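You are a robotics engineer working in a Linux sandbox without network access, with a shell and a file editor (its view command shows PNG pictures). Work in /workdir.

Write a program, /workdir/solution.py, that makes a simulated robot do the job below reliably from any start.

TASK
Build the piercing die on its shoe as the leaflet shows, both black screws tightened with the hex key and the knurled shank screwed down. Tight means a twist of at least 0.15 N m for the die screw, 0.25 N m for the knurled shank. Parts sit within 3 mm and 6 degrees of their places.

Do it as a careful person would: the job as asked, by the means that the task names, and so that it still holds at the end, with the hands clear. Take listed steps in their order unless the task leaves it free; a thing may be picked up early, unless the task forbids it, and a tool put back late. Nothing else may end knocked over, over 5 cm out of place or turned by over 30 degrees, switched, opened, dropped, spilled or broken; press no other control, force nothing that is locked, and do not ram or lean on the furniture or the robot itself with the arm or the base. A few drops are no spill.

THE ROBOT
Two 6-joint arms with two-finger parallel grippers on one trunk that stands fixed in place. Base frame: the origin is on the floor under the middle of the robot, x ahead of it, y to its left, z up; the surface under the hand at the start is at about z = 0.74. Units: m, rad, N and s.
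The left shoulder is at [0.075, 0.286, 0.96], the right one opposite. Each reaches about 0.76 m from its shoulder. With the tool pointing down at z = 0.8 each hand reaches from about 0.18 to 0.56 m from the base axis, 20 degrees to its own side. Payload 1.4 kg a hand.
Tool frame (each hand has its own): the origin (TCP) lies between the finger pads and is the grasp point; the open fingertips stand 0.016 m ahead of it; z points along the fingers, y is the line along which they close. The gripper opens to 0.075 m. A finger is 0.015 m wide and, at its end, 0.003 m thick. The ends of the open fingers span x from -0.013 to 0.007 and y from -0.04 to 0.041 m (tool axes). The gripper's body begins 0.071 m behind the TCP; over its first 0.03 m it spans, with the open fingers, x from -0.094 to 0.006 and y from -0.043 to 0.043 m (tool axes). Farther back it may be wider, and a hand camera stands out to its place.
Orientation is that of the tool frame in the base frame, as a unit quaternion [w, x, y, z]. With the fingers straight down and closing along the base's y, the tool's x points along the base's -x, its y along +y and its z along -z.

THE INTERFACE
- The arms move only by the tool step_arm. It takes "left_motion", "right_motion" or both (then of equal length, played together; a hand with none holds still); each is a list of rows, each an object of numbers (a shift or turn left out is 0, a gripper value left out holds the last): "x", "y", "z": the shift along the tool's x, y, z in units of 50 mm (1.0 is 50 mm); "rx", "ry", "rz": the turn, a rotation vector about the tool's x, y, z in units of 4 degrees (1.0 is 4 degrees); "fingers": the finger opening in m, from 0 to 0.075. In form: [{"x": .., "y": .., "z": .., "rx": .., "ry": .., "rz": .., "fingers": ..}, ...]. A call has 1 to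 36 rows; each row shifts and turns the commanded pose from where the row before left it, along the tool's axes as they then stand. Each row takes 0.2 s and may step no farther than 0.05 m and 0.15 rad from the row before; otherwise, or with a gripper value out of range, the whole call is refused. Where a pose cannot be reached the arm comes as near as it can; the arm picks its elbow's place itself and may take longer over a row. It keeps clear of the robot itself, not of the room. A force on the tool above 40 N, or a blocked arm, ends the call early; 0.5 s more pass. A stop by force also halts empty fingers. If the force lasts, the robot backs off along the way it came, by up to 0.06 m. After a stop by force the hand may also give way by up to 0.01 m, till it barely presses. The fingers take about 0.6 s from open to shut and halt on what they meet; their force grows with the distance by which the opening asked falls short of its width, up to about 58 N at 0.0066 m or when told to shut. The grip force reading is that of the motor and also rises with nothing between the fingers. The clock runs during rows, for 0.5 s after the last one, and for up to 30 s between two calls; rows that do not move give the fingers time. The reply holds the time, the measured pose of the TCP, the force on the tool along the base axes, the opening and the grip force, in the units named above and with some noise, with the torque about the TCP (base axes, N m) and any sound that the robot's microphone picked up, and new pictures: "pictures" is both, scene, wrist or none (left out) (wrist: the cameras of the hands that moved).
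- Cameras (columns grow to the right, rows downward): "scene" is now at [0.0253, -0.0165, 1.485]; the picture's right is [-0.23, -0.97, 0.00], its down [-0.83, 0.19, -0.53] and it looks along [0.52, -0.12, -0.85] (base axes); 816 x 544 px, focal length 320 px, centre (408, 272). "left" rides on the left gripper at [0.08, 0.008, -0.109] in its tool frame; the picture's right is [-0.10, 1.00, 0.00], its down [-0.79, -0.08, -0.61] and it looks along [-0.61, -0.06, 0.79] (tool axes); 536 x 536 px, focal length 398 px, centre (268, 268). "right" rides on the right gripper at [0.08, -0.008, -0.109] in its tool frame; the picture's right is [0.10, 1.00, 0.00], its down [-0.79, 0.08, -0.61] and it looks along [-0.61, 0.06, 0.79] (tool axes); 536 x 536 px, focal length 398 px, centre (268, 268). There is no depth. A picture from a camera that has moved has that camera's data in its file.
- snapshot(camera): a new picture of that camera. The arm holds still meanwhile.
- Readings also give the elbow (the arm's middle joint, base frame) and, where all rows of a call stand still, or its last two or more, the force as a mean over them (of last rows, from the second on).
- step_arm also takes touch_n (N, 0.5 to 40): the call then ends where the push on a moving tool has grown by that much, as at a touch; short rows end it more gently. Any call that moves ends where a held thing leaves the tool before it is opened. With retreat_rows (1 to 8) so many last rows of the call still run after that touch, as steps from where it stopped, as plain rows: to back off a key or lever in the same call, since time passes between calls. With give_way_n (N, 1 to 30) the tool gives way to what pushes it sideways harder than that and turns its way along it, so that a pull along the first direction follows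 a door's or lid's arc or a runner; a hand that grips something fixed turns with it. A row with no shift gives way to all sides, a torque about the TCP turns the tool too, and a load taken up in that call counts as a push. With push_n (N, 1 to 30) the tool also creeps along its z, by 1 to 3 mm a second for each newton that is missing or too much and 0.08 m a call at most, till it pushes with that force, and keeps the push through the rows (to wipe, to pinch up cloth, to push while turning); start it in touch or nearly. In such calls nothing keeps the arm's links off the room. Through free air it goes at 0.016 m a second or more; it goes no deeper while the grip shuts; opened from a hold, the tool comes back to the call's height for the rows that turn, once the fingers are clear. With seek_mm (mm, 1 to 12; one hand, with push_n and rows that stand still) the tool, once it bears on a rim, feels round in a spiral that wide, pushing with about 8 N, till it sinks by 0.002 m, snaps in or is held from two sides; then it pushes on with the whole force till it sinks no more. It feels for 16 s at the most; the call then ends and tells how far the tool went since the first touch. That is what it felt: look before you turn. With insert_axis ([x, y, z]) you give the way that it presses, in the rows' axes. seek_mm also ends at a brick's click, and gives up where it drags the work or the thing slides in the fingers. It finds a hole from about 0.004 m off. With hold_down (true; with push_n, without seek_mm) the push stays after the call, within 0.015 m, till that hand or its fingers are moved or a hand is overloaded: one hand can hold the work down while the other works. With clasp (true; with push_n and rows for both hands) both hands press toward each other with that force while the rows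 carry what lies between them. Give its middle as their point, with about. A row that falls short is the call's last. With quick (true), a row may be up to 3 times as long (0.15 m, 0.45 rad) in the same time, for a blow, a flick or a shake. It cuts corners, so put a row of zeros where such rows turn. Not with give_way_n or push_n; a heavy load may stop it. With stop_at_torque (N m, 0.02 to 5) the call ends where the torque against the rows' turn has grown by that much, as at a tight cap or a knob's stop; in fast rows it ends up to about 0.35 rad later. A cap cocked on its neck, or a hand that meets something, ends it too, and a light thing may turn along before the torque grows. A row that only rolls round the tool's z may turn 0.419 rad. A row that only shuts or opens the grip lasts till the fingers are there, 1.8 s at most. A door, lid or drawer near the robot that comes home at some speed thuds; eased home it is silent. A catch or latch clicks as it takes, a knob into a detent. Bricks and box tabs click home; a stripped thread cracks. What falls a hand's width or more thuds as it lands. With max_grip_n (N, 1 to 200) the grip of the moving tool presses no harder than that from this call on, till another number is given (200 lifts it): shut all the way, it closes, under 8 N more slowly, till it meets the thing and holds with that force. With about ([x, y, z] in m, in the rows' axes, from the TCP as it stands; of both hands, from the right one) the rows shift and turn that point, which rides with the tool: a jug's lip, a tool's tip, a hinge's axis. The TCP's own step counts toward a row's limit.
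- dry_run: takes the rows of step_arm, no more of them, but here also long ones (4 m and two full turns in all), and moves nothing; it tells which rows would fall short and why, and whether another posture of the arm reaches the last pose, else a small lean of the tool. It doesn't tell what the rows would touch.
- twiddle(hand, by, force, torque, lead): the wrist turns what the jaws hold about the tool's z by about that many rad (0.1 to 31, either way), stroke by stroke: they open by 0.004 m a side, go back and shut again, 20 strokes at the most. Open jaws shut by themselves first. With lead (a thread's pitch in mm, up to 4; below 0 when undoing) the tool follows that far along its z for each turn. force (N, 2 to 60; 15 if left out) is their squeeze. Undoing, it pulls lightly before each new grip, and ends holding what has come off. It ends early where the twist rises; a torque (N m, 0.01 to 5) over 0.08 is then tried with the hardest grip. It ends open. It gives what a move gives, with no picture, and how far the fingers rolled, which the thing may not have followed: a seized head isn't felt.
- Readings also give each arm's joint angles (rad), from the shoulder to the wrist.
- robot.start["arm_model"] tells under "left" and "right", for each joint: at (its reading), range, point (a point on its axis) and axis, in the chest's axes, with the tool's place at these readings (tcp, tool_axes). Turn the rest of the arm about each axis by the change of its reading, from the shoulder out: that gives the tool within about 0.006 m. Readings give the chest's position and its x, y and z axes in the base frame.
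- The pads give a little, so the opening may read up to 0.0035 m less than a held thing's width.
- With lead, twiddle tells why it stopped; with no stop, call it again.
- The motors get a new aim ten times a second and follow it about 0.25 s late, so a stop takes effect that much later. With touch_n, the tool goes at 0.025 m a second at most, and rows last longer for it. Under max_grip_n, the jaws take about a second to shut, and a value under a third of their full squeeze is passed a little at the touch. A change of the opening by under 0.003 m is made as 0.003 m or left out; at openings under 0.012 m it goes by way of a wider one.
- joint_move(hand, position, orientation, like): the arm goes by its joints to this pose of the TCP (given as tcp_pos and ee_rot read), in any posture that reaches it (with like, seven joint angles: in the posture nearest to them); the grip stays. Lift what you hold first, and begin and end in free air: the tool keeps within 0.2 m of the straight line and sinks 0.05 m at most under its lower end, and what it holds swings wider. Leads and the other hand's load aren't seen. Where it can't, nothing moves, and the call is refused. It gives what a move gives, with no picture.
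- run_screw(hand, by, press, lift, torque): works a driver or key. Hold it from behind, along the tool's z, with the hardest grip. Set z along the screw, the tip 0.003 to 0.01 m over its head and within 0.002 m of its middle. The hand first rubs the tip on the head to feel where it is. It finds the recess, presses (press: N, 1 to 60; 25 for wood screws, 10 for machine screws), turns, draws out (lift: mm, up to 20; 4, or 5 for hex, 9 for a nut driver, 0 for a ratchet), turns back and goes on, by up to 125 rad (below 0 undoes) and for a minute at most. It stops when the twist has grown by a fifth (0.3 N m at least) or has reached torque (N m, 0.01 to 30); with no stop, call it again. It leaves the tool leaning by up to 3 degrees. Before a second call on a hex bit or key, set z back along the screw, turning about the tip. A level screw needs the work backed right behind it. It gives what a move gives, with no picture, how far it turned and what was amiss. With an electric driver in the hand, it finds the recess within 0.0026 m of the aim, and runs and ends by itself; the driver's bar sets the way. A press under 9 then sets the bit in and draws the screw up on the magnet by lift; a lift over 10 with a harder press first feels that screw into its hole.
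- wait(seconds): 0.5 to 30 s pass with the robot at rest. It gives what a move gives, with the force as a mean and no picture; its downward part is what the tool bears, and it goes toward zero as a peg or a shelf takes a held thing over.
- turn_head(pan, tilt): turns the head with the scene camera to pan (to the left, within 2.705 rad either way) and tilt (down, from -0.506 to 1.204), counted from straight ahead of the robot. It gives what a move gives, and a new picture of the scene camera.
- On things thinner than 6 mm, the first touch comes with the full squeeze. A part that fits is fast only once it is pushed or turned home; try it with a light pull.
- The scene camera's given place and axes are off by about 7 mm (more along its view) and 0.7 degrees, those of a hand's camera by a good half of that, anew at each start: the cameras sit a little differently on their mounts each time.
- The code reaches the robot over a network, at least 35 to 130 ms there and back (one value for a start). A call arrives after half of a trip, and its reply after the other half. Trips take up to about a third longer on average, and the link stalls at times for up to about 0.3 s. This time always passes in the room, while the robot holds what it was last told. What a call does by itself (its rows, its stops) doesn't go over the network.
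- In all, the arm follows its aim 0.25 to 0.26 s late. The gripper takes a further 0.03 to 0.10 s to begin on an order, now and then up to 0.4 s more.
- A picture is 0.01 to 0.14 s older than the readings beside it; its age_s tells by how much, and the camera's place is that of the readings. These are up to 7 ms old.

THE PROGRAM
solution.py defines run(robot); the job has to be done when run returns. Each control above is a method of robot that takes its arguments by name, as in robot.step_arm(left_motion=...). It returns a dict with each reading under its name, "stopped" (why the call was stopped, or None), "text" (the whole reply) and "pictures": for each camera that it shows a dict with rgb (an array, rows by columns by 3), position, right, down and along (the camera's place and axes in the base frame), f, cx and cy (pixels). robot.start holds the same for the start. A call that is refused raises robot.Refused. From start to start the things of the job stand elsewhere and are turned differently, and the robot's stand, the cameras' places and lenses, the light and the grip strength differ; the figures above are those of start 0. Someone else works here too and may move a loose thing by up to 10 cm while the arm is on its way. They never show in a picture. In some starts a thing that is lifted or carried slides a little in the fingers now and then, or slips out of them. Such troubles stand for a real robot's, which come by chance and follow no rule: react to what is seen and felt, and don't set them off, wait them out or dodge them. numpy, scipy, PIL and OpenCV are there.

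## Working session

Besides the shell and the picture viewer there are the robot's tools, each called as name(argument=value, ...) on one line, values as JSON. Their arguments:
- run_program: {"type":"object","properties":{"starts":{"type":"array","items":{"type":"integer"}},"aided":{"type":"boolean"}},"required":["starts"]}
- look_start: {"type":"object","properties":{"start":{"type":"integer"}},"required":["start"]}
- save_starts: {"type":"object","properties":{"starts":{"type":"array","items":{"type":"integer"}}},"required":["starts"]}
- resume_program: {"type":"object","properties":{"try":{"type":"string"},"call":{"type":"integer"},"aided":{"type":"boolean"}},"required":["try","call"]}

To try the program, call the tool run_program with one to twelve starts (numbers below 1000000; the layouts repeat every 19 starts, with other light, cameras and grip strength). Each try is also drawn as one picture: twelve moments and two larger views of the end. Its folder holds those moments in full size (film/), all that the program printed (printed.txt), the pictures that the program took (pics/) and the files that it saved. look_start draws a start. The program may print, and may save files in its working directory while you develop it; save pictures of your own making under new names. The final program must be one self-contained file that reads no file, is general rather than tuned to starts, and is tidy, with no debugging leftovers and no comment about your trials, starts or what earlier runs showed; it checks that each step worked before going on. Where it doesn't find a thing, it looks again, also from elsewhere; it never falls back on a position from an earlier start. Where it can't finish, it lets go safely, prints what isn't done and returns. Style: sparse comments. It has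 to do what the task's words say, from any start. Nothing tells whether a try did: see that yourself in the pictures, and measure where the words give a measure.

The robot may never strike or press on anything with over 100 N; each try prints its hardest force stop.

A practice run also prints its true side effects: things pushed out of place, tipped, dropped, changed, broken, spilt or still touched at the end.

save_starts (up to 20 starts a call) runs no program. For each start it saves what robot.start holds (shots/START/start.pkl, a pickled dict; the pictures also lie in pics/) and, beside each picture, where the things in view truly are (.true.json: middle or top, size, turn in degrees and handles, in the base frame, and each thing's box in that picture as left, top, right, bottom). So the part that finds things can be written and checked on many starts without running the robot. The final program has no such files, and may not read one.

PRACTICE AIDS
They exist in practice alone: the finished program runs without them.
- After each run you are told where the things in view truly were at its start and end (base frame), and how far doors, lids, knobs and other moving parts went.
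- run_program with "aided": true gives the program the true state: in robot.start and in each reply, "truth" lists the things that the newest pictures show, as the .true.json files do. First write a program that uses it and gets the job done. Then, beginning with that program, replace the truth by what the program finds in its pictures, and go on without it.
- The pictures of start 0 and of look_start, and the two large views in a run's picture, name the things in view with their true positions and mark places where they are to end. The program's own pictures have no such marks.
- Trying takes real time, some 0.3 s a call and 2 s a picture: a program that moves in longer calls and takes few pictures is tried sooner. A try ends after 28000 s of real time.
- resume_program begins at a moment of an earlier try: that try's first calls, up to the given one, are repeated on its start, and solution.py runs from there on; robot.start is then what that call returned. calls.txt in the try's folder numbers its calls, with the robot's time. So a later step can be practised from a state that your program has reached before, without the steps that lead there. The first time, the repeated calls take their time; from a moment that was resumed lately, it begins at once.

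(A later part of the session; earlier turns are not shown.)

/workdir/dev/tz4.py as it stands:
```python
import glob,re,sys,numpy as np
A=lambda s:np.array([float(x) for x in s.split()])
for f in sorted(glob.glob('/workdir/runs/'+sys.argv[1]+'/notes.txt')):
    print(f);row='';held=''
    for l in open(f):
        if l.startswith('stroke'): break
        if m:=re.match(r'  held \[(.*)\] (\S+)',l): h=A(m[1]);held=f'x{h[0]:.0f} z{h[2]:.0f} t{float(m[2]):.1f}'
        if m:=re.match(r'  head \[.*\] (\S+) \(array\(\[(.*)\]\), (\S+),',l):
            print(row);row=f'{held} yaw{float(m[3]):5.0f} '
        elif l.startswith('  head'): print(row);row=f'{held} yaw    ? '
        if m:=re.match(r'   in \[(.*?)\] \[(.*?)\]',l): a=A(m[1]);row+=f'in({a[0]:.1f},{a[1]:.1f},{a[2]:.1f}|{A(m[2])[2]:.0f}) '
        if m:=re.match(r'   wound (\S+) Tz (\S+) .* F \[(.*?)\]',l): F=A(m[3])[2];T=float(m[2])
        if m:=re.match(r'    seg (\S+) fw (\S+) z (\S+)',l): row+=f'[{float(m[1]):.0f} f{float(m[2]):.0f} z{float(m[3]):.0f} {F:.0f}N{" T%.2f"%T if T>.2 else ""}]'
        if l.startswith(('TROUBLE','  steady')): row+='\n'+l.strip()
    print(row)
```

```bash
cd /workdir; python dev/tz4.py '071*'; grep -c miss runs/071*/notes.txt;  grep -E "head" runs/071*/notes.txt | cut -c30-90 | tr '\n' ';' | cut -c1-2500
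```

```text
/workdir/runs/071_start134/notes.txt

steady [-0.81  0.07 -0.06]
x2 z-1 t0.9 yaw  -71 in(0.7,2.2,-1.6|7) [-2 f3 z-1 3N][-2 f3 z0 0N][-2 f3 z-1 -1N][-3 f2 z-2 -1N][-4 f2 z-3 -2N]
x2 z-1 t0.6 yaw -124 in(0.7,0.4,-1.1|6) [-2 f3 z-0 3N][-2 f4 z-0 1N][-2 f5 z-0 2N][-2 f4 z-1 -0N][-3 f3 z-1 1N]
x3 z-1 t0.6 yaw -126 in(-0.4,0.3,-1.0|4) [-3 f2 z-3 -1N][-4 f2 z-4 1N][-4 f1 z-4 0N][-4 f1 z-4 -1N][-4 f-0 z-5 -0N]
x3 z-1 t1.0 yaw  116 in(0.3,0.4,-2.2|1) [-4 f2 z-5 1N][-4 f2 z-5 1N][-4 f1 z-5 -0N][-4 f1 z-5 -2N][-4 f-0 z-5 -2N]
x3 z-1 t1.0 yaw   -4 in(-0.2,0.2,-1.5|3) [-3 f2 z-4 1N][-4 f2 z-4 2N][-4 f1 z-5 2N][-4 f0 z-5 -3N][-4 f-0 z-5 -2N]
x4 z-1 t1.1 yaw -124 in(0.7,1.2,-1.5|6) [-2 f3 z-1 3N][-2 f6 z-0 2N][-2 f6 z-0 5N][-1 f3 z-0 3N][-0 f0 z-0 0N]
x4 z-0 t1.3 yaw -132 in(-0.3,0.3,-1.4|4) [-3 f2 z-4 -2N][-4 f2 z-4 2N][-4 f1 z-5 -4N][-4 f1 z-5 2N][-4 f-0 z-6 0N]
x4 z-0 t1.6 yaw  117 in(-1.5,-0.5,-2.4|4) [-3 f2 z-2 2N][-3 f2 z-2 2N][-2 f1 z-2 3N][-2 f-0 z-2 -1N][-3 f-0 z-3 0N]
x4 z0 t1.8 yaw   79 in(-0.5,0.7,-1.2|6) [-2 f3 z-1 2N][-2 f3 z-0 1N][-3 f4 z-0 0N][-3 f4 z-1 1N][-4 f3 z-1 2N]
x4 z0 t2.0 yaw   77 in(-0.2,0.3,-1.0|6) [-2 f2 z-1 3N][-2 f1 z-2 -0N][-3 f1 z-3 -1N][-4 f-0 z-3 -3N][-4 f-1 z-4 -0N]
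x4 z0 t2.0 yaw   -4 in(-1.3,-0.1,-1.2|5) [-2 f2 z-2 -0N][-3 f2 z-3 0N][-4 f1 z-3 2N][-4 f1 z-4 -1N][-4 f-0 z-4 -0N]
x4 z1 t2.1 yaw -124 in(-0.2,0.1,-1.8|4) [-3 f2 z-3 0N][-3 f1 z-2 -1N][-4 f1 z-3 2N][-4 f0 z-4 -1N][-4 f-0 z-4 1N]
x5 z1 t2.2 yaw  116 in(-0.2,0.3,-1.2|5) [-3 f2 z-2 2N][-3 f2 z-2 4N][-2 f1 z-2 -0N][-3 f1 z-3 -1N][-4 f-0 z-3 -1N]
x5 z1 t2.3 yaw   56 in(0.1,-0.0,-1.7|2) [-4 f2 z-2 2N][-4 f2 z-2 4N][-3 f2 z-2 3N][-3 f1 z-1 -0N][-4 f0 z-3 -1N]
x5 z1 t2.6 yaw   -4 in(0.2,-0.2,-1.3|4) [-3 f2 z-2 2N][-3 f2 z-2 4N][-2 f1 z-2 -1N][-3 f0 z-2 -1N][-4 f-0 z-3 -1N]
x5 z1 t2.6 yaw  -64 in(0.2,0.5,-1.5|5) [-2 f1 z-1 0N][-3 f2 z-2 2N][-3 f1 z-2 -1N][-4 f0 z-3 -2N][-4 f-0 z-3 -1N]
x5 z1 t2.8 yaw -124 in(-0.3,-0.3,-2.1|4) [-3 f3 z-0 0N][-3 f5 z-0 3N][-3 f5 z-0 -1N][-4 f4 z-1 -0N][-4 f4 z-1 2N]
x6 z1 t3.0 yaw -135 in(0.2,1.6,-1.2|8) [-2 f2 z-1 -0N][-3 f3 z-1 2N][-3 f2 z-1 2N][-3 f2 z-2 -0N][-4 f1 z-3 -0N]
x6 z1 t3.8 yaw  176 in(-0.9,0.2,-1.4|8) [-2 f2 z-1 -0N][-3 f1 z-2 1N][-3 f1 z-2 0N][-4 f0 z-2 -0N][-4 f-0 z-3 -1N]
x5 z2 t4.1 yaw   56 in(-0.3,-0.1,-1.1|4) [-3 f3 z-1 3N][-2 f3 z-0 1N][-3 f4 z-1 2N][-3 f3 z-1 1N][-3 f2 z-1 2N]
x6 z2 t4.1 yaw   56 in(0.8,0.1,-1.8|4) [-3 f2 z-2 2N][-3 f2 z-2 -0N][-3 f2 z-3 -2N][-4 f1 z-3 -1N][-4 f-0 z-4 -0N]
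x6 z2 t4.0 yaw  -64 in(0.0,0.3,-1.4|3) [-3 f2 z-1 1N][-3 f2 z-2 3N][-3 f1 z-2 -0N][-4 f0 z-3 -1N T0.51]
x6 z2 t4.1 yaw  -90 in(-0.1,0.7,-2.7|2) [-4 f2 z-2 2N][-3 f1 z-4 -1N T0.50]
steady [-0.81 -0.66 -1.28]
x7 z2 t4.0 yaw  150 in(-0.2,0.5,-1.2|4) [-3 f2 z-2 2N][-3 f2 z-3 -2N][-4 f1 z-4 2N][-4 f0 z-4 -2N][-4 f-0 z-4 -2N]
x7 z2 t4.2 yaw   62 in(-0.0,1.4,-1.6|7) [-2 f2 z-3 -2N][-4 f2 z-3 1N][-4 f1 z-4 -2N][-4 f1 z-4 -3N][-4 f-0 z-4 -4N]
x8 z2 t4.3 yaw  -59 in(-1.1,-0.1,-1.9|5) [-3 f2 z-3 1N][-3 f2 z-3 -1N][-4 f1 z-4 -3N][-4 f0 z-4 0N][-4 f-0 z-4 -1N]
x7 z3 t4.5 yaw -178 in(0.6,0.5,-1.6|7) [-2 f5 z0 2N][-2 f5 z-0 3N][-2 f4 z1 -0N][-3 f4 z-0 1N][-3 f3 z-1 2N]
x8 z2 t4.4 yaw -179 in(0.4,1.1,-3.1|-1) [-4 f2 z-4 1N][-4 f2 z-4 0N][-4 f2 z-4 -2N][-4 f1 z-4 -2N][-4 f-0 z-4 -3N]
x7 z3 t4.9 yaw   61 in(-0.5,3.0,-1.2|7) [-2 f4 z-1 1N][-2 f3 z-1 2N][-2 f3 z-1 -4N][-4 f2 z-2 -2N][-4 f2 z-2 -0N]
x7 z3 t5.6 yaw  -58 in(0.0,0.3,-1.7|2) [-3 f2 z-4 -1N][-4 f1 z-4 -2N][-4 f1 z-4 0N][-4 f1 z-4 -1N][-4 f-0 z-5 -1N]
x7 z3 t5.8 yaw -178 in(-0.1,1.6,-1.4|8) [-2 f2 z-2 1N][-2 f3 z-2 0N][-3 f3 z-2 1N][-4 f2 z-3 -1N][-4 f1 z-4 0N]
x7 z3 t6.2 yaw   62 in(-0.8,0.4,-1.7|7) [-2 f2 z-2 2N][-2 f2 z-2 0N][-3 f1 z-2 -4N][-4 f1 z-4 1N][-4 f0 z-4 -0N]
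x8 z4 t6.6 yaw  -59 in(-0.7,0.9,-1.3|7) [-2 f2 z-3 -2N][-3 f2 z-4 0N][-4 f2 z-5 2N][-4 f1 z-4 -4N][-4 f0 z-5 -2N]
x8 z4 t6.7 yaw -178 in(-0.6,0.5,-1.4|2) [-4 f2 z-4 0N][-4 f2 z-4 -0N][-4 f1 z-5 1N][-4 f1 z-5 -1N][-4 f-0 z-5 2N]
x8 z4 t7.0 yaw   62 in(0.8,0.2,-1.3|1) [-4 f5 z-1 4N][-3 f7 z-1 2N][-4 f7 z-1 0N][-4 f6 z-1 3N][-4 f4 z-2 2N]
x9 z4 t7.0 yaw   56 in(-1.2,0.3,-1.8|5) [-2 f3 z-4 0N][-3 f2 z-4 1N][-4 f1 z-5 -0N][-4 f1 z-6 1N][-4 f0 z-6 -1N]
x9 z4 t7.2 yaw  -58 in(-0.3,0.9,-1.2|5) [-2 f2 z-4 -1N][-4 f2 z-4 2N][-4 f2 z-5 0N][-4 f1 z-5 -0N][-4 f0 z-5 -1N]
x9 z4 t7.2 yaw -178 in(-1.3,-0.0,-1.3|0) [-4 f2 z-4 1N][-4 f2 z-5 2N T0.21][-4 f1 z-4 -0N T0.55]
x9 z4 t7.1 yaw  131 in(-0.6,-0.1,-1.9|4) [-3 f2 z-2 2N][-3 f2 z-2 2N][-3 f1 z-3 -2N T0.59]
96
5 ] 0.0 (array([8.2 , 3.35, 0.  ]), -71.0, 0);5 ] 0.38 (array([8.2 , 3.35, 0.38]), -124.0, 0);5 ] 0.25 (array([8.2 , 3.35, 0.25]), -126.0, 0);5 ] 0.02 (array([8.2 , 3.35, 0.02]), 116.0, 0);5 ] 0.62 (array([ 8.2 ,  3.35, -0.38]), -4.0, 0);5 ] 0.92 (array([ 8.2 ,  3.35, -0.08]), -124.0, 0);5 ] 1.2 (array([8.2 , 3.35, 0.2 ]), -132.0, 0);5 ] 1.36 (array([8.2 , 3.35, 0.36]), 117.0, 0);5 ] 1.96 (array([ 8.2 ,  3.35, -0.04]), 79.0, 0);5 ] 1.92 (array([ 8.2 ,  3.35, -0.08]), 77.0, 0);5 ] 1.74 (array([ 8.2 ,  3.35, -0.26]), -4.0, 0);5 ] 1.7 (array([ 8.2 ,  3.35, -0.3 ]), -124.0, 0);5 ] 2.29 (array([ 8.2 ,  3.35, -0.71]), 116.0, 0);5 ] 2.34 (array([ 8.2 ,  3.35, -0.66]), 56.0, 0);5 ] 2.85 (array([ 8.2 ,  3.35, -0.15]), -4.0, 0);5 ] 2.99 (array([ 8.2 ,  3.35, -0.01]), -64.0, 0);5 ] 3.31 (array([8.2 , 3.35, 0.31]), -124.0, 0);5 ] 3.91 (array([ 8.2 ,  3.35, -0.09]), -135.0, 0);5 ] 3.87 (array([ 8.2 ,  3.35, -0.13]), 176.0, 0);5 ] 4.08 (array([8.2 , 3.35, 0.08]), 56.0, 0);5 ] 3.93 (array([ 8.2 ,  3.35, -0.07]), 56.0, 0);5 ] 4.49 (array([ 8.2 ,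  3.35, -0.51]), -64.0, 0);5 ] 4.69 (array([ 8.2 ,  3.35, -0.31]), -90.0, 0); 0.0 (array([8.07, 3.25, 0.  ]), 150.0, 0); 0.01 (array([8.07, 3.25, 0.01]), 62.0, 0); 0.44 (array([8.07, 3.25, 0.44]), -59.0, 0); 1.04 (array([8.07, 3.25, 0.04]), -178.0, 0); 1.49 (array([8.07, 3.25, 0.49]), -179.0, 0); 2.09 (array([8.07, 3.25, 1.09]), 61.0, 0); 2.13 (array([8.07, 3.25, 0.13]), -58.0, 0); 2.67 (array([8.07, 3.25, 0.67]), -178.0, 0); 2.87 (array([8.07, 3.25, 0.87]), 62.0, 0); 3.39 (array([8.07, 3.25, 0.39]), -59.0, 0); 3.45 (array([8.07, 3.25, 0.45]), -178.0, 0); 3.61 (array([ 8.07,  3.25, -0.39]), 62.0, 0); 3.73 (array([ 8.07,  3.25, -0.27]), 56.0, 0); 4.28 (array([8.07, 3.25, 0.28]), -58.0, 0); 4.3 (array([8.07, 3.25, 0.3 ]), -178.0, 0); 4.36 (array([ 8.07,  3.25, -0.64]), 131.0, 0);
```

```bash
cd /workdir; cat dev/RESUME; wc -l src/*.py; cat src/m8b_*.py
```

```text
067_start134/state475.pkl
   119 src/m0_geom.py
   161 src/m1_arm.py
    69 src/m2_view.py
   215 src/m3_things.py
   185 src/m4_edges.py
    97 src/m4b_calib.py
    75 src/m4c_scene.py
   253 src/m4d_parts.py
   239 src/m5_body.py
   192 src/m6_survey.py
   281 src/m7_plan.py
   402 src/m8_hands.py
   198 src/m8b_screw.py
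   200 src/m9_build.py
    10 src/m9_main.py
  2696 total


# ---------------------------------------------------------------- turning screws

PITCH, SCREW_TRAVEL = 1.25, 4.5


def turned_by(pose, degrees):
    """An upright part's pose after a clockwise turn."""
    return pose @ rot_z(-rad(degrees))


class Stroke:
    """The longest of some clockwise turns that a hand can make with its hold on an upright part."""

    def __init__(self, body, thing, pose, arm, hold, opening, rise, lengths):
        self.arm, self.hold, self.length, self.cost = arm, hold, 0, np.inf
        tools = np.array([turned_by(pose, a) @ hold.pose for a in range(0, 360, 6)])
        ease = np.minimum(arm.margin(tools), arm.margin(shift(z=rise) @ tools))
        cloud, obstacles = body.cloud(arm, opening, hold.width), Obstacles(body.others(thing))
        for i in np.nonzero(ease > 0.05)[0]:
            ease[i] = min(ease[i], body.gap(cloud, tools[i], obstacles) / 40)
        for length in lengths:
            worst = np.min([np.roll(ease, -k) for k in range(length // 6 + 1)], 0)
            if worst.max() > 0.05:
                self.length, self.start = length, turned_by(pose, 6 * worst.argmax())
                self.cost = 0.12 / min(worst.max(), 0.6) + 600 / length
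                break


class Screwer(Handler):
    """Tightens the screws with the key, and the shank by hand."""

    def wind(self, arm, tool, axis, start, end, torque):
        """Turns a tool pose clockwise about an upright axis, in degrees. Returns whether the twist reached a torque."""
        path = [about(axis, -rad(a)) @ tool for a in range(start + 6, end + 1, 6)]
        log = []  #dbg
        if self.follow(arm, path, 29, stop_at_torque=float(np.clip(0.45 - arm.torque[2], 0.1, 0.4))):
            for angle in np.arange(wrap(-yaw_of(arm.pose @ inverse(tool)) - 1) + 1.09, rad(end + 3), 0.07):
                stopped = self.follow(arm, [about(axis, -angle) @ tool], 29)
                log.append(round(float(arm.torque[2]), 2))  #dbg
                if stopped or arm.torque[2] > torque:
                    break
        note('   wound', np.degrees(-yaw_of(arm.pose @ inverse(tool))), 'Tz', arm.torque[2], log[:12], 'F', arm.force, 'off', apply(arm.pose @ inverse(tool), axis) - axis)  #dbg
        return arm.torque[2] > torque

    def drive(self, screw, stroke):
        """Sets the key into a screw and turns it for one stroke. Returns whether the screw is tight.

        A hard press would bend the wrist and push the tip off the recess, so the height follows the force.
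        """
        arm, head, level = stroke.arm, apply(screw.pose, UP * screw.shape.height), -3.5
        grip = inverse(arm.pose) @ self.key.pose
        goal, tip = shift(*head) @ frame(stroke.start[:3, :3], 0) @ inverse(grip), grip[:3, 3]
        aimed = self.descend(arm, goal, tip, np.outer((5.5, 2.5, -0.5), UP), 0.6, 5)
        self.follow(arm, [shift(z=level) @ aimed], 3)
        note('   in', apply(arm.pose, tip) - head, arm.force)  #dbg
        lower = np.clip((head - apply(arm.pose, tip))[2] - 1.2, -0.8, 0.6)
        screw.pose = shift(z=-lower) @ screw.pose
        for start, end in pairwise(angle for angle in (0, 18, 42, 66, 96, 126) if angle <= stroke.length):
            level = max(level + np.clip(0.35 * (arm.force[2] - 2), -1.5, 1.5), -4.5)
            tight = self.wind(arm, shift(z=level - lower) @ goal, head, start, end, 0.45)
            d = apply(arm.pose, tip) - head; note('    seg', level, 'fw', d @ unit(arm.pose[:3, 2] * (1, 1, 0)), 'z', d[2] + lower)  #dbg
            if tight:
                break
        self.follow(arm, [about(head, rad(6 if tight else 3)) @ arm.pose])
        self.slide(arm, shift(z=19) @ arm.pose, 7)
        self.swing_back(arm, shift(z=14) @ aimed, head)
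        return tight

    def swing_back(self, arm, tool, axis):
        angle = wrap(yaw_of(tool @ inverse(arm.pose)) - 2) + 2
        self.follow(arm, [about(axis, a) @ tool for a in np.linspace(-angle, 0, 16)])
        self.anchor(arm)

    def key_plan(self, screws):
        """The stance at the stand, and a stroke for each screw."""
        best, obstacles = (np.inf,), Obstacles(self.others(self.key))
        for arm, hold in product(self.arms, HANDLE_HOLDS):
            stances = []
            for end, skew in product((0, 180), KEY_TURNS):
                seat = Seat(turned_by(self.home.pose, end + skew), [self.stand], 25)
                tool = seat.pose @ hold.pose
                margin = min(arm.margin(tool), arm.margin(shift(z=35) @ tool))
                if margin > 0.02 and self.gap(self.cloud(arm, 75), tool, obstacles) > 5:
                    cost = 0.12 / min(margin, 0.6) + (skew / 15) ** 2 + hold.cost
                    stances.append(Stance(seat, arm, hold, tool, 35, 0, 40 + abs(skew), cost))
            if stances:
                stance = min(stances, key=lambda s: s.cost)
                strokes = [Stroke(self, self.key, shift(*s.pose[:2, 3], 48), arm, hold, 18, 20, (126, 66)) for s in screws]
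                best = min(best, (stance.cost + sum(s.cost for s in strokes), stance, strokes), key=lambda way: way[0])
        if not np.isfinite(best[0]):
            raise Trouble('the key is out of reach')
        note('key plan', best[0], best[1].arm.name, 'tilt', np.degrees(np.arccos(-best[1].hold.pose[2, 2])), best[1].opening - 40, [s.length for s in best[2]])  #dbg
        return best[1:]

    def way_back(self, stance):
        """A stance at the stand with more room for the arm, from which the key is turned to the given one."""
        arm, axis = stance.arm, stance.seat.entry
        cloud, obstacles = self.cloud(arm, 30), Obstacles(self.others(self.key))

        def ease(angle):
            tools = [about(axis, a) @ stance.tool for a in np.linspace(0, angle, 5)]
            return min(0.3, arm.margin(shift(z=stance.rise) @ tools[-1]), *(self.gap(cloud, T, obstacles) / 25 for T in tools))

        angle = max(rad([0, -10, 10, -20, 20, -30, 30, -40, 40]), key=ease)
        note('  way back', np.degrees(angle), ease(0), ease(angle))  #dbg
        back = Stance(stance.seat, arm, stance.hold, about(axis, angle) @ stance.tool, stance.rise, 0, stance.opening, 0)
        back.turn, back.astray = -angle, stance.astray
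        return back

    def return_key(self, origin):
        """Puts the key into its stand with the hold that it has by now, or into the rack where that cannot be done."""
        hold = Hold(inverse(self.grip), origin.hold.pinch, origin.hold.width, 0)
        for seats in ([self.home], self.rack_seats(self.key)):
            stances = filter(None, (Site(self, self.key, seat, hold=hold).stance(origin.arm, 0) for seat in seats))
            if stance := min(stances, key=lambda stance: stance.cost, default=None):
                note('  return key', stance.cost, stance.seat.hosts[0].kind, np.degrees(wrap(yaw_of(stance.part) - yaw_of(self.home.pose), np.pi)))  #dbg
                if stance.seat.hosts == origin.seat.hosts:
                    stance.astray = origin.astray
                with suppress(Trouble):
                    self.set_down(self.way_back(stance) if stance.seat is self.home else stance)
            if not self.held:
                return

    def steady_error(self, stroke, head, vantages, seat):
        """The share of the hand's error that does not turn with the key, from its tip as seen at both ends of a stroke."""
        arm, tool, seen = stroke.arm, stroke.arm.pose, []
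        self.watch_key(stroke.hold, vantages, seat)
        self.follow(arm, [about(head, a) @ tool for a in np.linspace(0, -rad(stroke.length), 16)])
        for _ in range(2):
            self.track(self.observe(arm, vantages, seat))
            seen.append((arm.pose[:3, :3], (self.key.pose - arm.pose)[:3, 3] + arm.astray))
            self.swing_back(arm, tool, head)
        (A, a), (B, b) = seen
        turn = B @ A.T
        return np.r_[np.linalg.solve((np.eye(3) - turn)[:2, :2], (b - turn @ a)[:2]), arm.astray[2]].clip(-4, 4)

    def watch_key(self, hold, vantages, seat):
        """Follows the key in the fingers, and gives up the hold once it has slipped far."""
        share = self.track(self.observe(self.holder, vantages, seat))
        slip = apply(inverse(self.grip), hold.pinch) - apply(hold.pose, hold.pinch)
        tilt = norm(untwist(self.grip @ hold.pose)[3:])
        note('  held', slip, np.degrees(tilt), self.near(self.key))  #dbg
        if share < 0.4 or abs(slip[0]) > 16 or abs(slip[2] - 3) > 9 or tilt > rad(12):
            raise Trouble('the key has slipped in the fingers')

    def tighten(self, screw, stroke):
        """Sets the key into a screw and turns it, stroke by stroke, till it has met the torque twice."""
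        arm, upright = stroke.arm, frame(stroke.start[:3, :3], 0)
        seat = Seat(screw.pose, [t for t in self.things if t.firm and t.kind in ('block', 'button')], 50)
        head = apply(screw.seat.pose, UP * screw.shape.height)
        self.use(arm)
        self.travel(arm, shift(*head + 14 * UP) @ upright @ inverse(self.grip))
        swept = [turned_by(stroke.start, a) @ stroke.hold.pose for a in np.linspace(0, stroke.length, 7)]
        vantages = self.vantages(arm, head + np.outer((1, 15, 50), UP), swept)
        steady, tight = self.steady_error(stroke, head, vantages, seat), 0
        note('  steady', steady)  #dbg
        for _ in range(4500 // stroke.length):
            self.watch_key(stroke.hold, vantages, seat)
            arm.astray = steady
            note('  head', head, (screw.seat.pose - screw.pose)[2, 3], self.near(screw))  #dbg
            tight += self.drive(screw, stroke)
            if tight == 2:
                return
        raise Trouble('a screw does not get tight')

    def screw_down(self, shank, seat):
        """Turns the standing shank by its knurled rim till it is tight in its seat."""
        strokes = [Stroke(self, shank, shift(z=3) @ seat.pose, arm, hold, 58, 52, range(168, 40, -18))
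                   for arm, hold in product(self.arms, holds('shank'))
                   if hold.width == 44 and hold.pinch[2] in (8, 11) and hold.pose[2, 2] < -0.3]
        stroke = min(strokes, key=lambda s: s.cost + s.hold.cost + 3 * s.hold.pose[2, 2])
        if not stroke.length:
            raise Trouble('the shank is out of reach')
        arm, axis, tool = stroke.arm, seat.entry, shift(z=-3) @ stroke.start @ stroke.hold.pose
        note('stroke', arm.name, stroke.length, stroke.cost, stroke.hold.pinch, 'tilt', np.degrees(np.arccos(-stroke.hold.pose[2, 2])))  #dbg
        self.use(arm)
        self.travel(arm, shift(z=55) @ tool, 58)
        height, tight = shank.pose[2, 3] - seat.pose[2, 3], False
        self.descend(arm, shift(z=height) @ tool, (0, 0, 10), np.outer((30, 12, 3), UP))
        for count in range(2400 // stroke.length):
            goal = shift(z=max(height - count * PITCH * stroke.length / 360, 0.5)) @ tool
            self.slide(arm, goal)
            self.stay(arm, 1, fingers=0)
            note('  grip', arm.width, apply(arm.pose @ inverse(goal), axis) - axis, self.near(shank))  #dbg
            if gripped := arm.width > 40:
                tight = self.wind(arm, shift(z=-2) @ goal, axis, 0, stroke.length, 0.55)
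                self.follow(arm, [about(axis, rad(3.5)) @ arm.pose])
            self.stay(arm, 1, fingers=58)
            if tight or not gripped:
                break
            self.swing_back(arm, goal, axis)
        self.slide(arm, shift(z=55) @ arm.pose)
        shank.pose, shank.seat = seat.pose, seat
        self.inspect(shank, self.observe(arm, self.vantages(arm, seat.entry + np.outer((6, 14), UP), [arm.pose]), seat))
        if not tight:
            raise Trouble('the shank does not get tight')
```

```bash
cd /workdir; cat src/m4d_*.py; cat dev/k1.py
```

```text
# ---------------------------------------------------------------- recognising parts

# Tones relative to the wood, as mixtures of (weight, mean, spread). Each colour has two looks: where it
# mirrors the room and where it mirrors the bench.
BACKGROUND = [(0.8, (0, 0, 0), (0.08, 0.05, 0.025)), (0.2, (-0.2, 0, 0), (0.2, 0.08, 0.04))]
LOOKS = {
    'steel': ([(1, (0.1, -0.55, -0.05), (0.4, 0.25, 0.07))], [(1, (-0.2, 0.0, 0), (0.17, 0.1, 0.04))]),
    'polished': ([(1, (0.1, -0.55, -0.05), (0.4, 0.25, 0.07))],
                 [(0.4, (-0.2, 0, 0), (0.17, 0.1, 0.04)), (0.6, (0.05, -0.35, 0), (0.17, 0.13, 0.04))]),
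    'black': ([(1, (-0.9, -0.6, -0.05), (0.45, 0.2, 0.08))], [(1, (-1.3, -0.3, 0), (0.4, 0.25, 0.08))]),
    'brass': ([(1, (-0.3, 0.7, 0.3), (0.45, 0.35, 0.14))], [(1, (-0.7, 1.1, 0.35), (0.3, 0.4, 0.15))]),
    'bronze': ([(1, (-0.3, 0.6, 0.02), (0.45, 0.35, 0.11))], [(1, (-0.8, 1.2, 0.08), (0.3, 0.45, 0.18))]),
    'blue': ([(1, (-0.4, -1.7, 0), (0.6, 0.4, 0.15))], [(1, (-0.9, -1.6, 0), (0.6, 0.4, 0.15))]),
    'grey': ([(1, (-0.1, -0.65, -0.03), (0.35, 0.13, 0.05))], [(1, (-0.7, -0.2, 0), (0.3, 0.2, 0.05))]),
    'bright': ([(1, (0.4, -0.6, -0.03), (0.3, 0.13, 0.05))], [(1, (-0.3, -0.1, 0), (0.25, 0.15, 0.05))]),
    'hole': ([(1, (-1, 0, 0), (0.7, 0.5, 0.15))],) * 2,
    'cream': ([(1, (0.4, -0.4, 0), (0.2, 0.1, 0.05))], [(1, (0, -0.3, 0), (0.25, 0.15, 0.05))]),
    'red': ([(1, (-0.5, 0.9, -0.7), (0.35, 0.4, 0.2))],) * 2,
}
TONE_LOW, TONE_STEP, TONE_BINS = np.array([-2.8, -3.0, -1.3]), np.array([0.08, 0.05, 0.03]), (52, 110, 75)


def tone_index(tones):
    bins = np.clip((tones - TONE_LOW) / TONE_STEP + 0.5, 0, np.subtract(TONE_BINS, 1)).astype(np.int32)
    return (bins[..., 0] * TONE_BINS[1] + bins[..., 1]) * TONE_BINS[2] + bins[..., 2]


def likelihood_table(mixture, floor):
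    table = np.full(TONE_BINS, floor)
    for weight, mean, spread in mixture:
        a, b, c = (np.exp(-0.5 * ((low + step * np.arange(n) - m) / s) ** 2) / s / 2.507
                   for low, step, n, m, s in zip(TONE_LOW, TONE_STEP, TONE_BINS, mean, spread))
        table += weight * a[:, None, None] * b[:, None] * c
    return np.log(table).ravel().astype(np.float32)


EMPTY = likelihood_table(BACKGROUND, 0.03)
TABLES = np.array([likelihood_table(look, 0.02) for colour in COLOURS for look in LOOKS[colour]])
USUAL = np.array([np.exp(t) @ np.clip(t - EMPTY, -4, 4) / np.exp(t).sum() for t in TABLES]).clip(0.1)


class Evidence:
    """For each pixel of a view: how much likelier it shows a part's colour than the bare top behind it."""

    def __init__(self, view, bench, things):
        self.view = view
        tones = log_tones(view.image)
        labels = np.zeros(view.free.shape, np.uint8)
        x, y = np.meshgrid(*(np.arange(n, dtype=np.float32) for n in labels.shape[::-1]))
        ground = view.on_plane(np.dstack([x, y]), 0)[..., :2]
        reach = np.hypot(ground[..., 0] - 60, abs(ground[..., 1]) - 300)
        sides = bench[[1, 3]] - bench[0]
        margins = (0.5 - abs((ground - bench[0]) @ np.linalg.inv(sides) - 0.5)) * norm(sides, axis=1)
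        labels[(margins.min(-1) > 20) & (reach < 790)] = 1
        self.tops = {1: None}
        for number, thing in enumerate(sorted(things, key=lambda t: t.top or t.pose[2, 3] + t.shape.height), 2):
            for solid in thing.shape.solids:
                self.paint(labels, apply(thing.pose, solid.vertices), 0, 14 if thing.kind == 'trunk' else 3)
            if thing.top:
                slab = thing.shape.solids[0]
                self.paint(labels, apply(thing.pose, slab.section(slab.half[2], 4)), number, 0)
                for x, y, z, radius in thing.shape.holes:
                    self.paint(labels, apply(thing.pose, ring(x, y, z, radius + 1)[0]), 0, 2)
                self.tops[number] = thing
        labels *= view.free
        small, few = tones[2::4, 2::4], labels[2::4, 2::4]
        if (few == 1).sum() > 1500 or view.arm.wood is None:
            tone = wood_tone(small[few == 1])
            view.arm.wood = view.arm.wood if tone is None else tone
        wood = self.local_tone(small, few == 1, view.arm.wood if view.arm.wood is not None else (4.8, 0.6, 0.05))
        behind = wood.copy()
        for number in np.unique(few[few > 1]):
            there = labels == number
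            behind[there] = self.local_tone(small, few == number, np.median(small[few == number], 0))[there]
        self.index = tone_index(tones - wood)
        self.empty = EMPTY[tone_index(tones - behind)].astype(np.float16)
        self.labels, self.valid = labels, labels > 0

    def local_tone(self, small, chosen, usual):
        change = small - usual
        weight = (chosen & (abs(change) < (0.6, 0.25, 0.1)).all(-1)).astype(np.float32)
        mean = cv2.GaussianBlur(change * weight[..., None], (0, 0), 7) / (cv2.GaussianBlur(weight, (0, 0), 7)[..., None] + 0.02)
        return cv2.resize((mean + usual).astype(np.float32), self.view.free.shape[::-1])

    def paint(self, image, points, value, border):
        local = apply(inverse(self.view.pose), points)
        ahead, behind = local[local[:, 2] >= 20], local[local[:, 2] < 20]
        if len(ahead):
            cut = [a + (b - a) * (a[2] - 20) / (a[2] - b[2]) for a in ahead for b in behind]
            hull = cv2.convexHull(np.round(self.view.pixels(np.vstack([ahead, *cut]))).astype(np.int32))
            cv2.fillConvexPoly(image, hull, value)
            if border:
                cv2.polylines(image, [hull], True, value, 2 * border)

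    def odds(self, looks, rows, columns):
        return np.clip(TABLES[looks, self.index[rows, columns]] - self.empty[rows, columns], -4, 4) * self.valid[rows, columns]

    def over(self, support, look):
        """An image of the log odds where a support is behind, and of that mask."""
        mask = self.valid & np.isin(self.labels, [n for n, top in self.tops.items() if top is support])
        return np.dstack([self.odds(look, slice(None), slice(None)) * mask, mask]).astype(np.float32)

    def at(self, points, looks):
        """Log odds at points of the world, and whether they tell anything."""
        columns, rows = np.moveaxis(np.clip(self.view.project(points) + 0.5, 0, len(self.valid) - 1).astype(int), -1, 0)
        return self.odds(looks, rows, columns), self.valid[rows, columns]


def visible_surface(eye, thing, obstacles):
    """Points of a thing that face the eye, with their projected areas and looks."""
    points = apply(thing.pose, thing.shape.points)
    normals, to_eye = thing.shape.normals @ thing.pose[:3, :3].T, unit(eye - points)
    area = (normals * to_eye).sum(1)
    mirrored = 2 * area * normals[:, 2] / (normals ** 2).sum(1) - to_eye[:, 2]
    seen = area > 0
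    seen[seen] = ~obstacles.hidden(points[seen], eye)
    return points[seen], area[seen], 2 * thing.shape.colours[seen] + (mirrored[seen] < -0.1)


class Guess:
    """A thing at a pose, weighed against the evidence of some views."""

    def __init__(self, kind, pose, evidence, others, most=5):
        self.thing, self.others = Thing(kind, pose), others
        middle = self.thing.middle
        probes = apply(pose, self.thing.shape.points[::9])
        ranked = [(e.at(probes, 0)[1].mean() ** 2 / norm(e.view.pose[:3, 3] - middle), e) for e in evidence]
        self.evidence = [e for worth, e in sorted(ranked, key=lambda r: -r[0])[:most] if worth > 0]
        self.weigh()

    def weigh(self, moves=np.eye(4)[None], most=400):
        """Makes the best of some moves in the world."""
        obstacles = Obstacles([self.thing, *self.others])
        total, usual, cover = np.zeros((3, len(moves)))
        for e in self.evidence:
            points, area, looks = visible_surface(e.view.pose[:3, 3], self.thing, obstacles)
            stride = len(points) // most + 1
            points, area, looks = points[::stride], area[::stride] * stride, looks[::stride]
            odds, valid = e.at(points @ moves[:, :3, :3].transpose(0, 2, 1) + moves[:, None, :3, 3], looks)
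            total += odds @ area
            usual += valid @ (area * USUAL[looks])
            cover += valid @ (area * USUAL[looks]) / max(area @ USUAL[looks], 1)
        best = total.argmax()
        self.thing.pose = moves[best] @ self.thing.pose
        self.total, self.cover = total[best], cover[best]
        self.score, self.quality = self.total / (self.cover + 0.3), self.total / (usual[best] + 30)
        return self

    def search(self, span, turn):
        """Slides and turns it on its support, from coarse to fine."""
        shape = self.thing.shape
        upright = shape.round and abs(self.thing.pose[2, 2]) > 0.99
        step, swivel = max(span / 4, 0.5), min(turn / 2, rad(20 if shape.round else 12))
        while step > 0.4:
            offsets = np.arange(-span, span + 0.01, step)
            yaws = [0] if upright or not turn else np.arange(-turn, turn + 1e-6, swivel)
            middle = self.thing.middle
            turns = np.array([about(middle, yaw) for yaw in yaws])
            moves = np.repeat(turns, len(offsets) ** 2, 0)
            moves[:, :2, 3] += np.tile(list(product(offsets, offsets)), (len(turns), 1))
            self.weigh(moves, max(40, 15000 // len(moves)))
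            span, step, turn, swivel = step, step / 2, turn and swivel, swivel / 2
        return self.weigh()

    def or_reversed(self):
        """The better of this guess and the one with the part's ends swapped, where it can rest so."""
        thing, stands = self.thing, abs(self.thing.pose[2, 2]) > 0.9
        if thing.kind in REVERSIBLE or stands and not {0, 180} < set(RESTS[thing.kind]):
            return self
        pose = thing.pose @ shift(z=thing.shape.height) @ rot_x(np.pi) if stands else about(thing.middle, np.pi) @ thing.pose
        rival = Guess(thing.kind, pose, self.evidence, self.others, 8).search(thing.shape.height / 4, rad(20))
        return max(self, rival, key=lambda guess: guess.score)

    def overlaps(self, other):
        a, b = self.thing, other.thing
        return norm(a.middle - b.middle) < 170 and Obstacles([a]).distance(apply(b.pose, b.shape.skin)).min() < -1.5


def peaks(evidence, support, look, z, box, blur):
    """Places at height z inside a box (x0, y0, x1, y1) where the views agree on a look."""
    size = (int((box[2] - box[0]) / 2), int((box[3] - box[1]) / 2))
    total = np.zeros((*size[::-1], 2), np.float32)
    for e in evidence:
        T, view = inverse(e.view.pose) @ shift(box[0], box[1], z), e.view
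        camera = np.array([[view.f, 0, view.centre[0]], [0, view.f, view.centre[1]], [0, 0, 1]])
        total += cv2.warpPerspective(e.over(support, look), camera @ T[:3, [0, 1, 3]] * (2, 2, 1), size,
                                     flags=cv2.INTER_LINEAR | cv2.WARP_INVERSE_MAP)
    mean = cv2.GaussianBlur(total[..., 0] / (total[..., 1] + 1.2), (0, 0), blur / 2)
    reach = int(blur) * 2 + 5
    rows, columns = np.nonzero((mean == cv2.dilate(mean, np.ones((reach, reach)))) & (mean > 0.2))
    order = np.argsort(-mean[rows, columns])[:3 if support else 7]
    return np.c_[columns[order], rows[order]] * 2 + box[:2]


def guesses(kind, evidence, things, box, supports):
    """Likely poses of a kind of part: on a support (None is the bench), or in a hole of the rack."""
    shape, found = SHAPES[kind], []
    obstacles = Obstacles(things)
    for tilt, support in product(RESTS[kind], supports):
        thing = Thing(kind, shift(z=support.top if support else 0) @ resting(kind, tilt))
        points, area, looks = visible_surface(1000 * UP, thing, Obstacles([thing]))
        look = np.bincount(looks, area * USUAL[looks]).argmax()
        anchor = np.average(points[looks == look], 0, area[looks == look])
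        blur = np.sqrt(area[looks == look].sum()) / 3.5
        for x, y in peaks(evidence, support, look, anchor[2], box, blur):
            span = 5 + blur / 2 + norm(anchor[:2])
            guess = Guess(kind, shift(x, y) @ thing.pose, evidence, things, 4)
            guess = guess.search(span, np.pi if shape.round else np.pi / 2).or_reversed()
            borne = not support or Obstacles([support]).distance(np.r_[guess.thing.middle[:2], support.top][None])[0] < 3
            if borne and obstacles.distance(apply(guess.thing.pose, shape.skin)).min() > -4:
                found.append(guess)
    foot = shape.solids[0]
    for rack in (t for t in things if foot.round and (t.kind == 'rack' or (t.kind, kind) == ('stand', 'key'))):
        for x, y, z, radius in rack.shape.holes:
            pose = rack.pose @ shift(x, y, max(6, z - 2 * foot.half[2]))
            if foot.half[0] < radius and (pose[:2, 3] > box[:2]).all() and (pose[:2, 3] < box[2:]).all():
                guess = Guess(kind, pose, evidence, things, 4)
                if guess.quality > 0 or not shape.round:
                    found.append(guess.search(max(radius - foot.half[0], 2), np.pi / 2))
    return [g for g in found if g.quality > 0.15]


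def best_set(candidates, wanted):
    """The guesses that together explain the most, in the wanted numbers and clear of each other."""
    clashes = [[g in pair for g in candidates] for pair in combinations(candidates, 2) if Guess.overlaps(*pair)]
    kinds = [[g.thing.kind == kind for g in candidates] for kind in wanted]
    limits = (np.array(clashes + kinds, float), 0, [1] * len(clashes) + list(wanted.values()))
    chosen = milp([-g.total for g in candidates], integrality=1, bounds=(0, 1), constraints=limits).x
    return list(compress(candidates, chosen > 0.5))


def recognise(wanted, evidence, things, box, supports=(None,)):
    """The best explanation of the evidence by the wanted numbers of parts. Uses the evidence up."""
    left, found = dict(wanted), []
    for group in (('key', 'plate', 'block', 'shank', 'spring', 'bush', 'button'), ('pillar', 'punch', 'screw', 'pin')):
        known = things + [g.thing for g in found]
        candidates = [Guess(kind, g.thing.pose, evidence, known, 8) for kind in group if left.get(kind)
                      for g in guesses(kind, evidence, known, box, supports)]
        while candidates := [g for g in candidates if left[g.thing.kind] and g.quality > 0.3 and g.cover > 0.6]:
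            best = max(best_set(candidates, left), key=lambda g: g.score * g.quality * min(g.cover, 3))
            note('  part', best.thing.kind, best.thing.middle, round(np.degrees(np.arccos(best.thing.pose[2, 2]))), best.quality, round(best.score), best.cover)  #dbg
            found.append(best)
            left[best.thing.kind] -= 1
            floor = apply(best.thing.pose, best.thing.shape.vertices)[:, 2].min()
            for e, solid in product(evidence, best.thing.shape.solids):
                corners = apply(best.thing.pose, solid.vertices)
                shadow = np.c_[corners[:, :2], np.full(len(corners), floor)]
                e.paint(e.valid.view(np.uint8), np.vstack([corners, shadow]), 0, 3)
            candidates = [g.weigh() if norm(g.thing.middle - best.thing.middle) < 150 else g for g in candidates
                          if g is not best and not best.overlaps(g)]
    return found
from data import *
for n in ('1729_268','1733_269','1736_270'):
    d=pickle.load(open(f'/workdir/runs/067_start126/shots/{n}_spot.pkl','rb'))
    if d['things'][0].kind!='key': continue
    things=[t for t in d['all'] if t.firm]
    ev=[Evidence(d['view'],d['bench'],things)];c=d['things'][0].middle
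    print(n,'is',c,np.degrees(yaw_of(d['things'][0].pose)))
    for g in guesses('key',ev,things,np.r_[c[:2]-190,c[:2]+190],(None,)): print('  ',g.thing.middle,round(np.degrees(yaw_of(g.thing.pose))),round(g.quality,2),round(g.cover,2),round(g.total))
```

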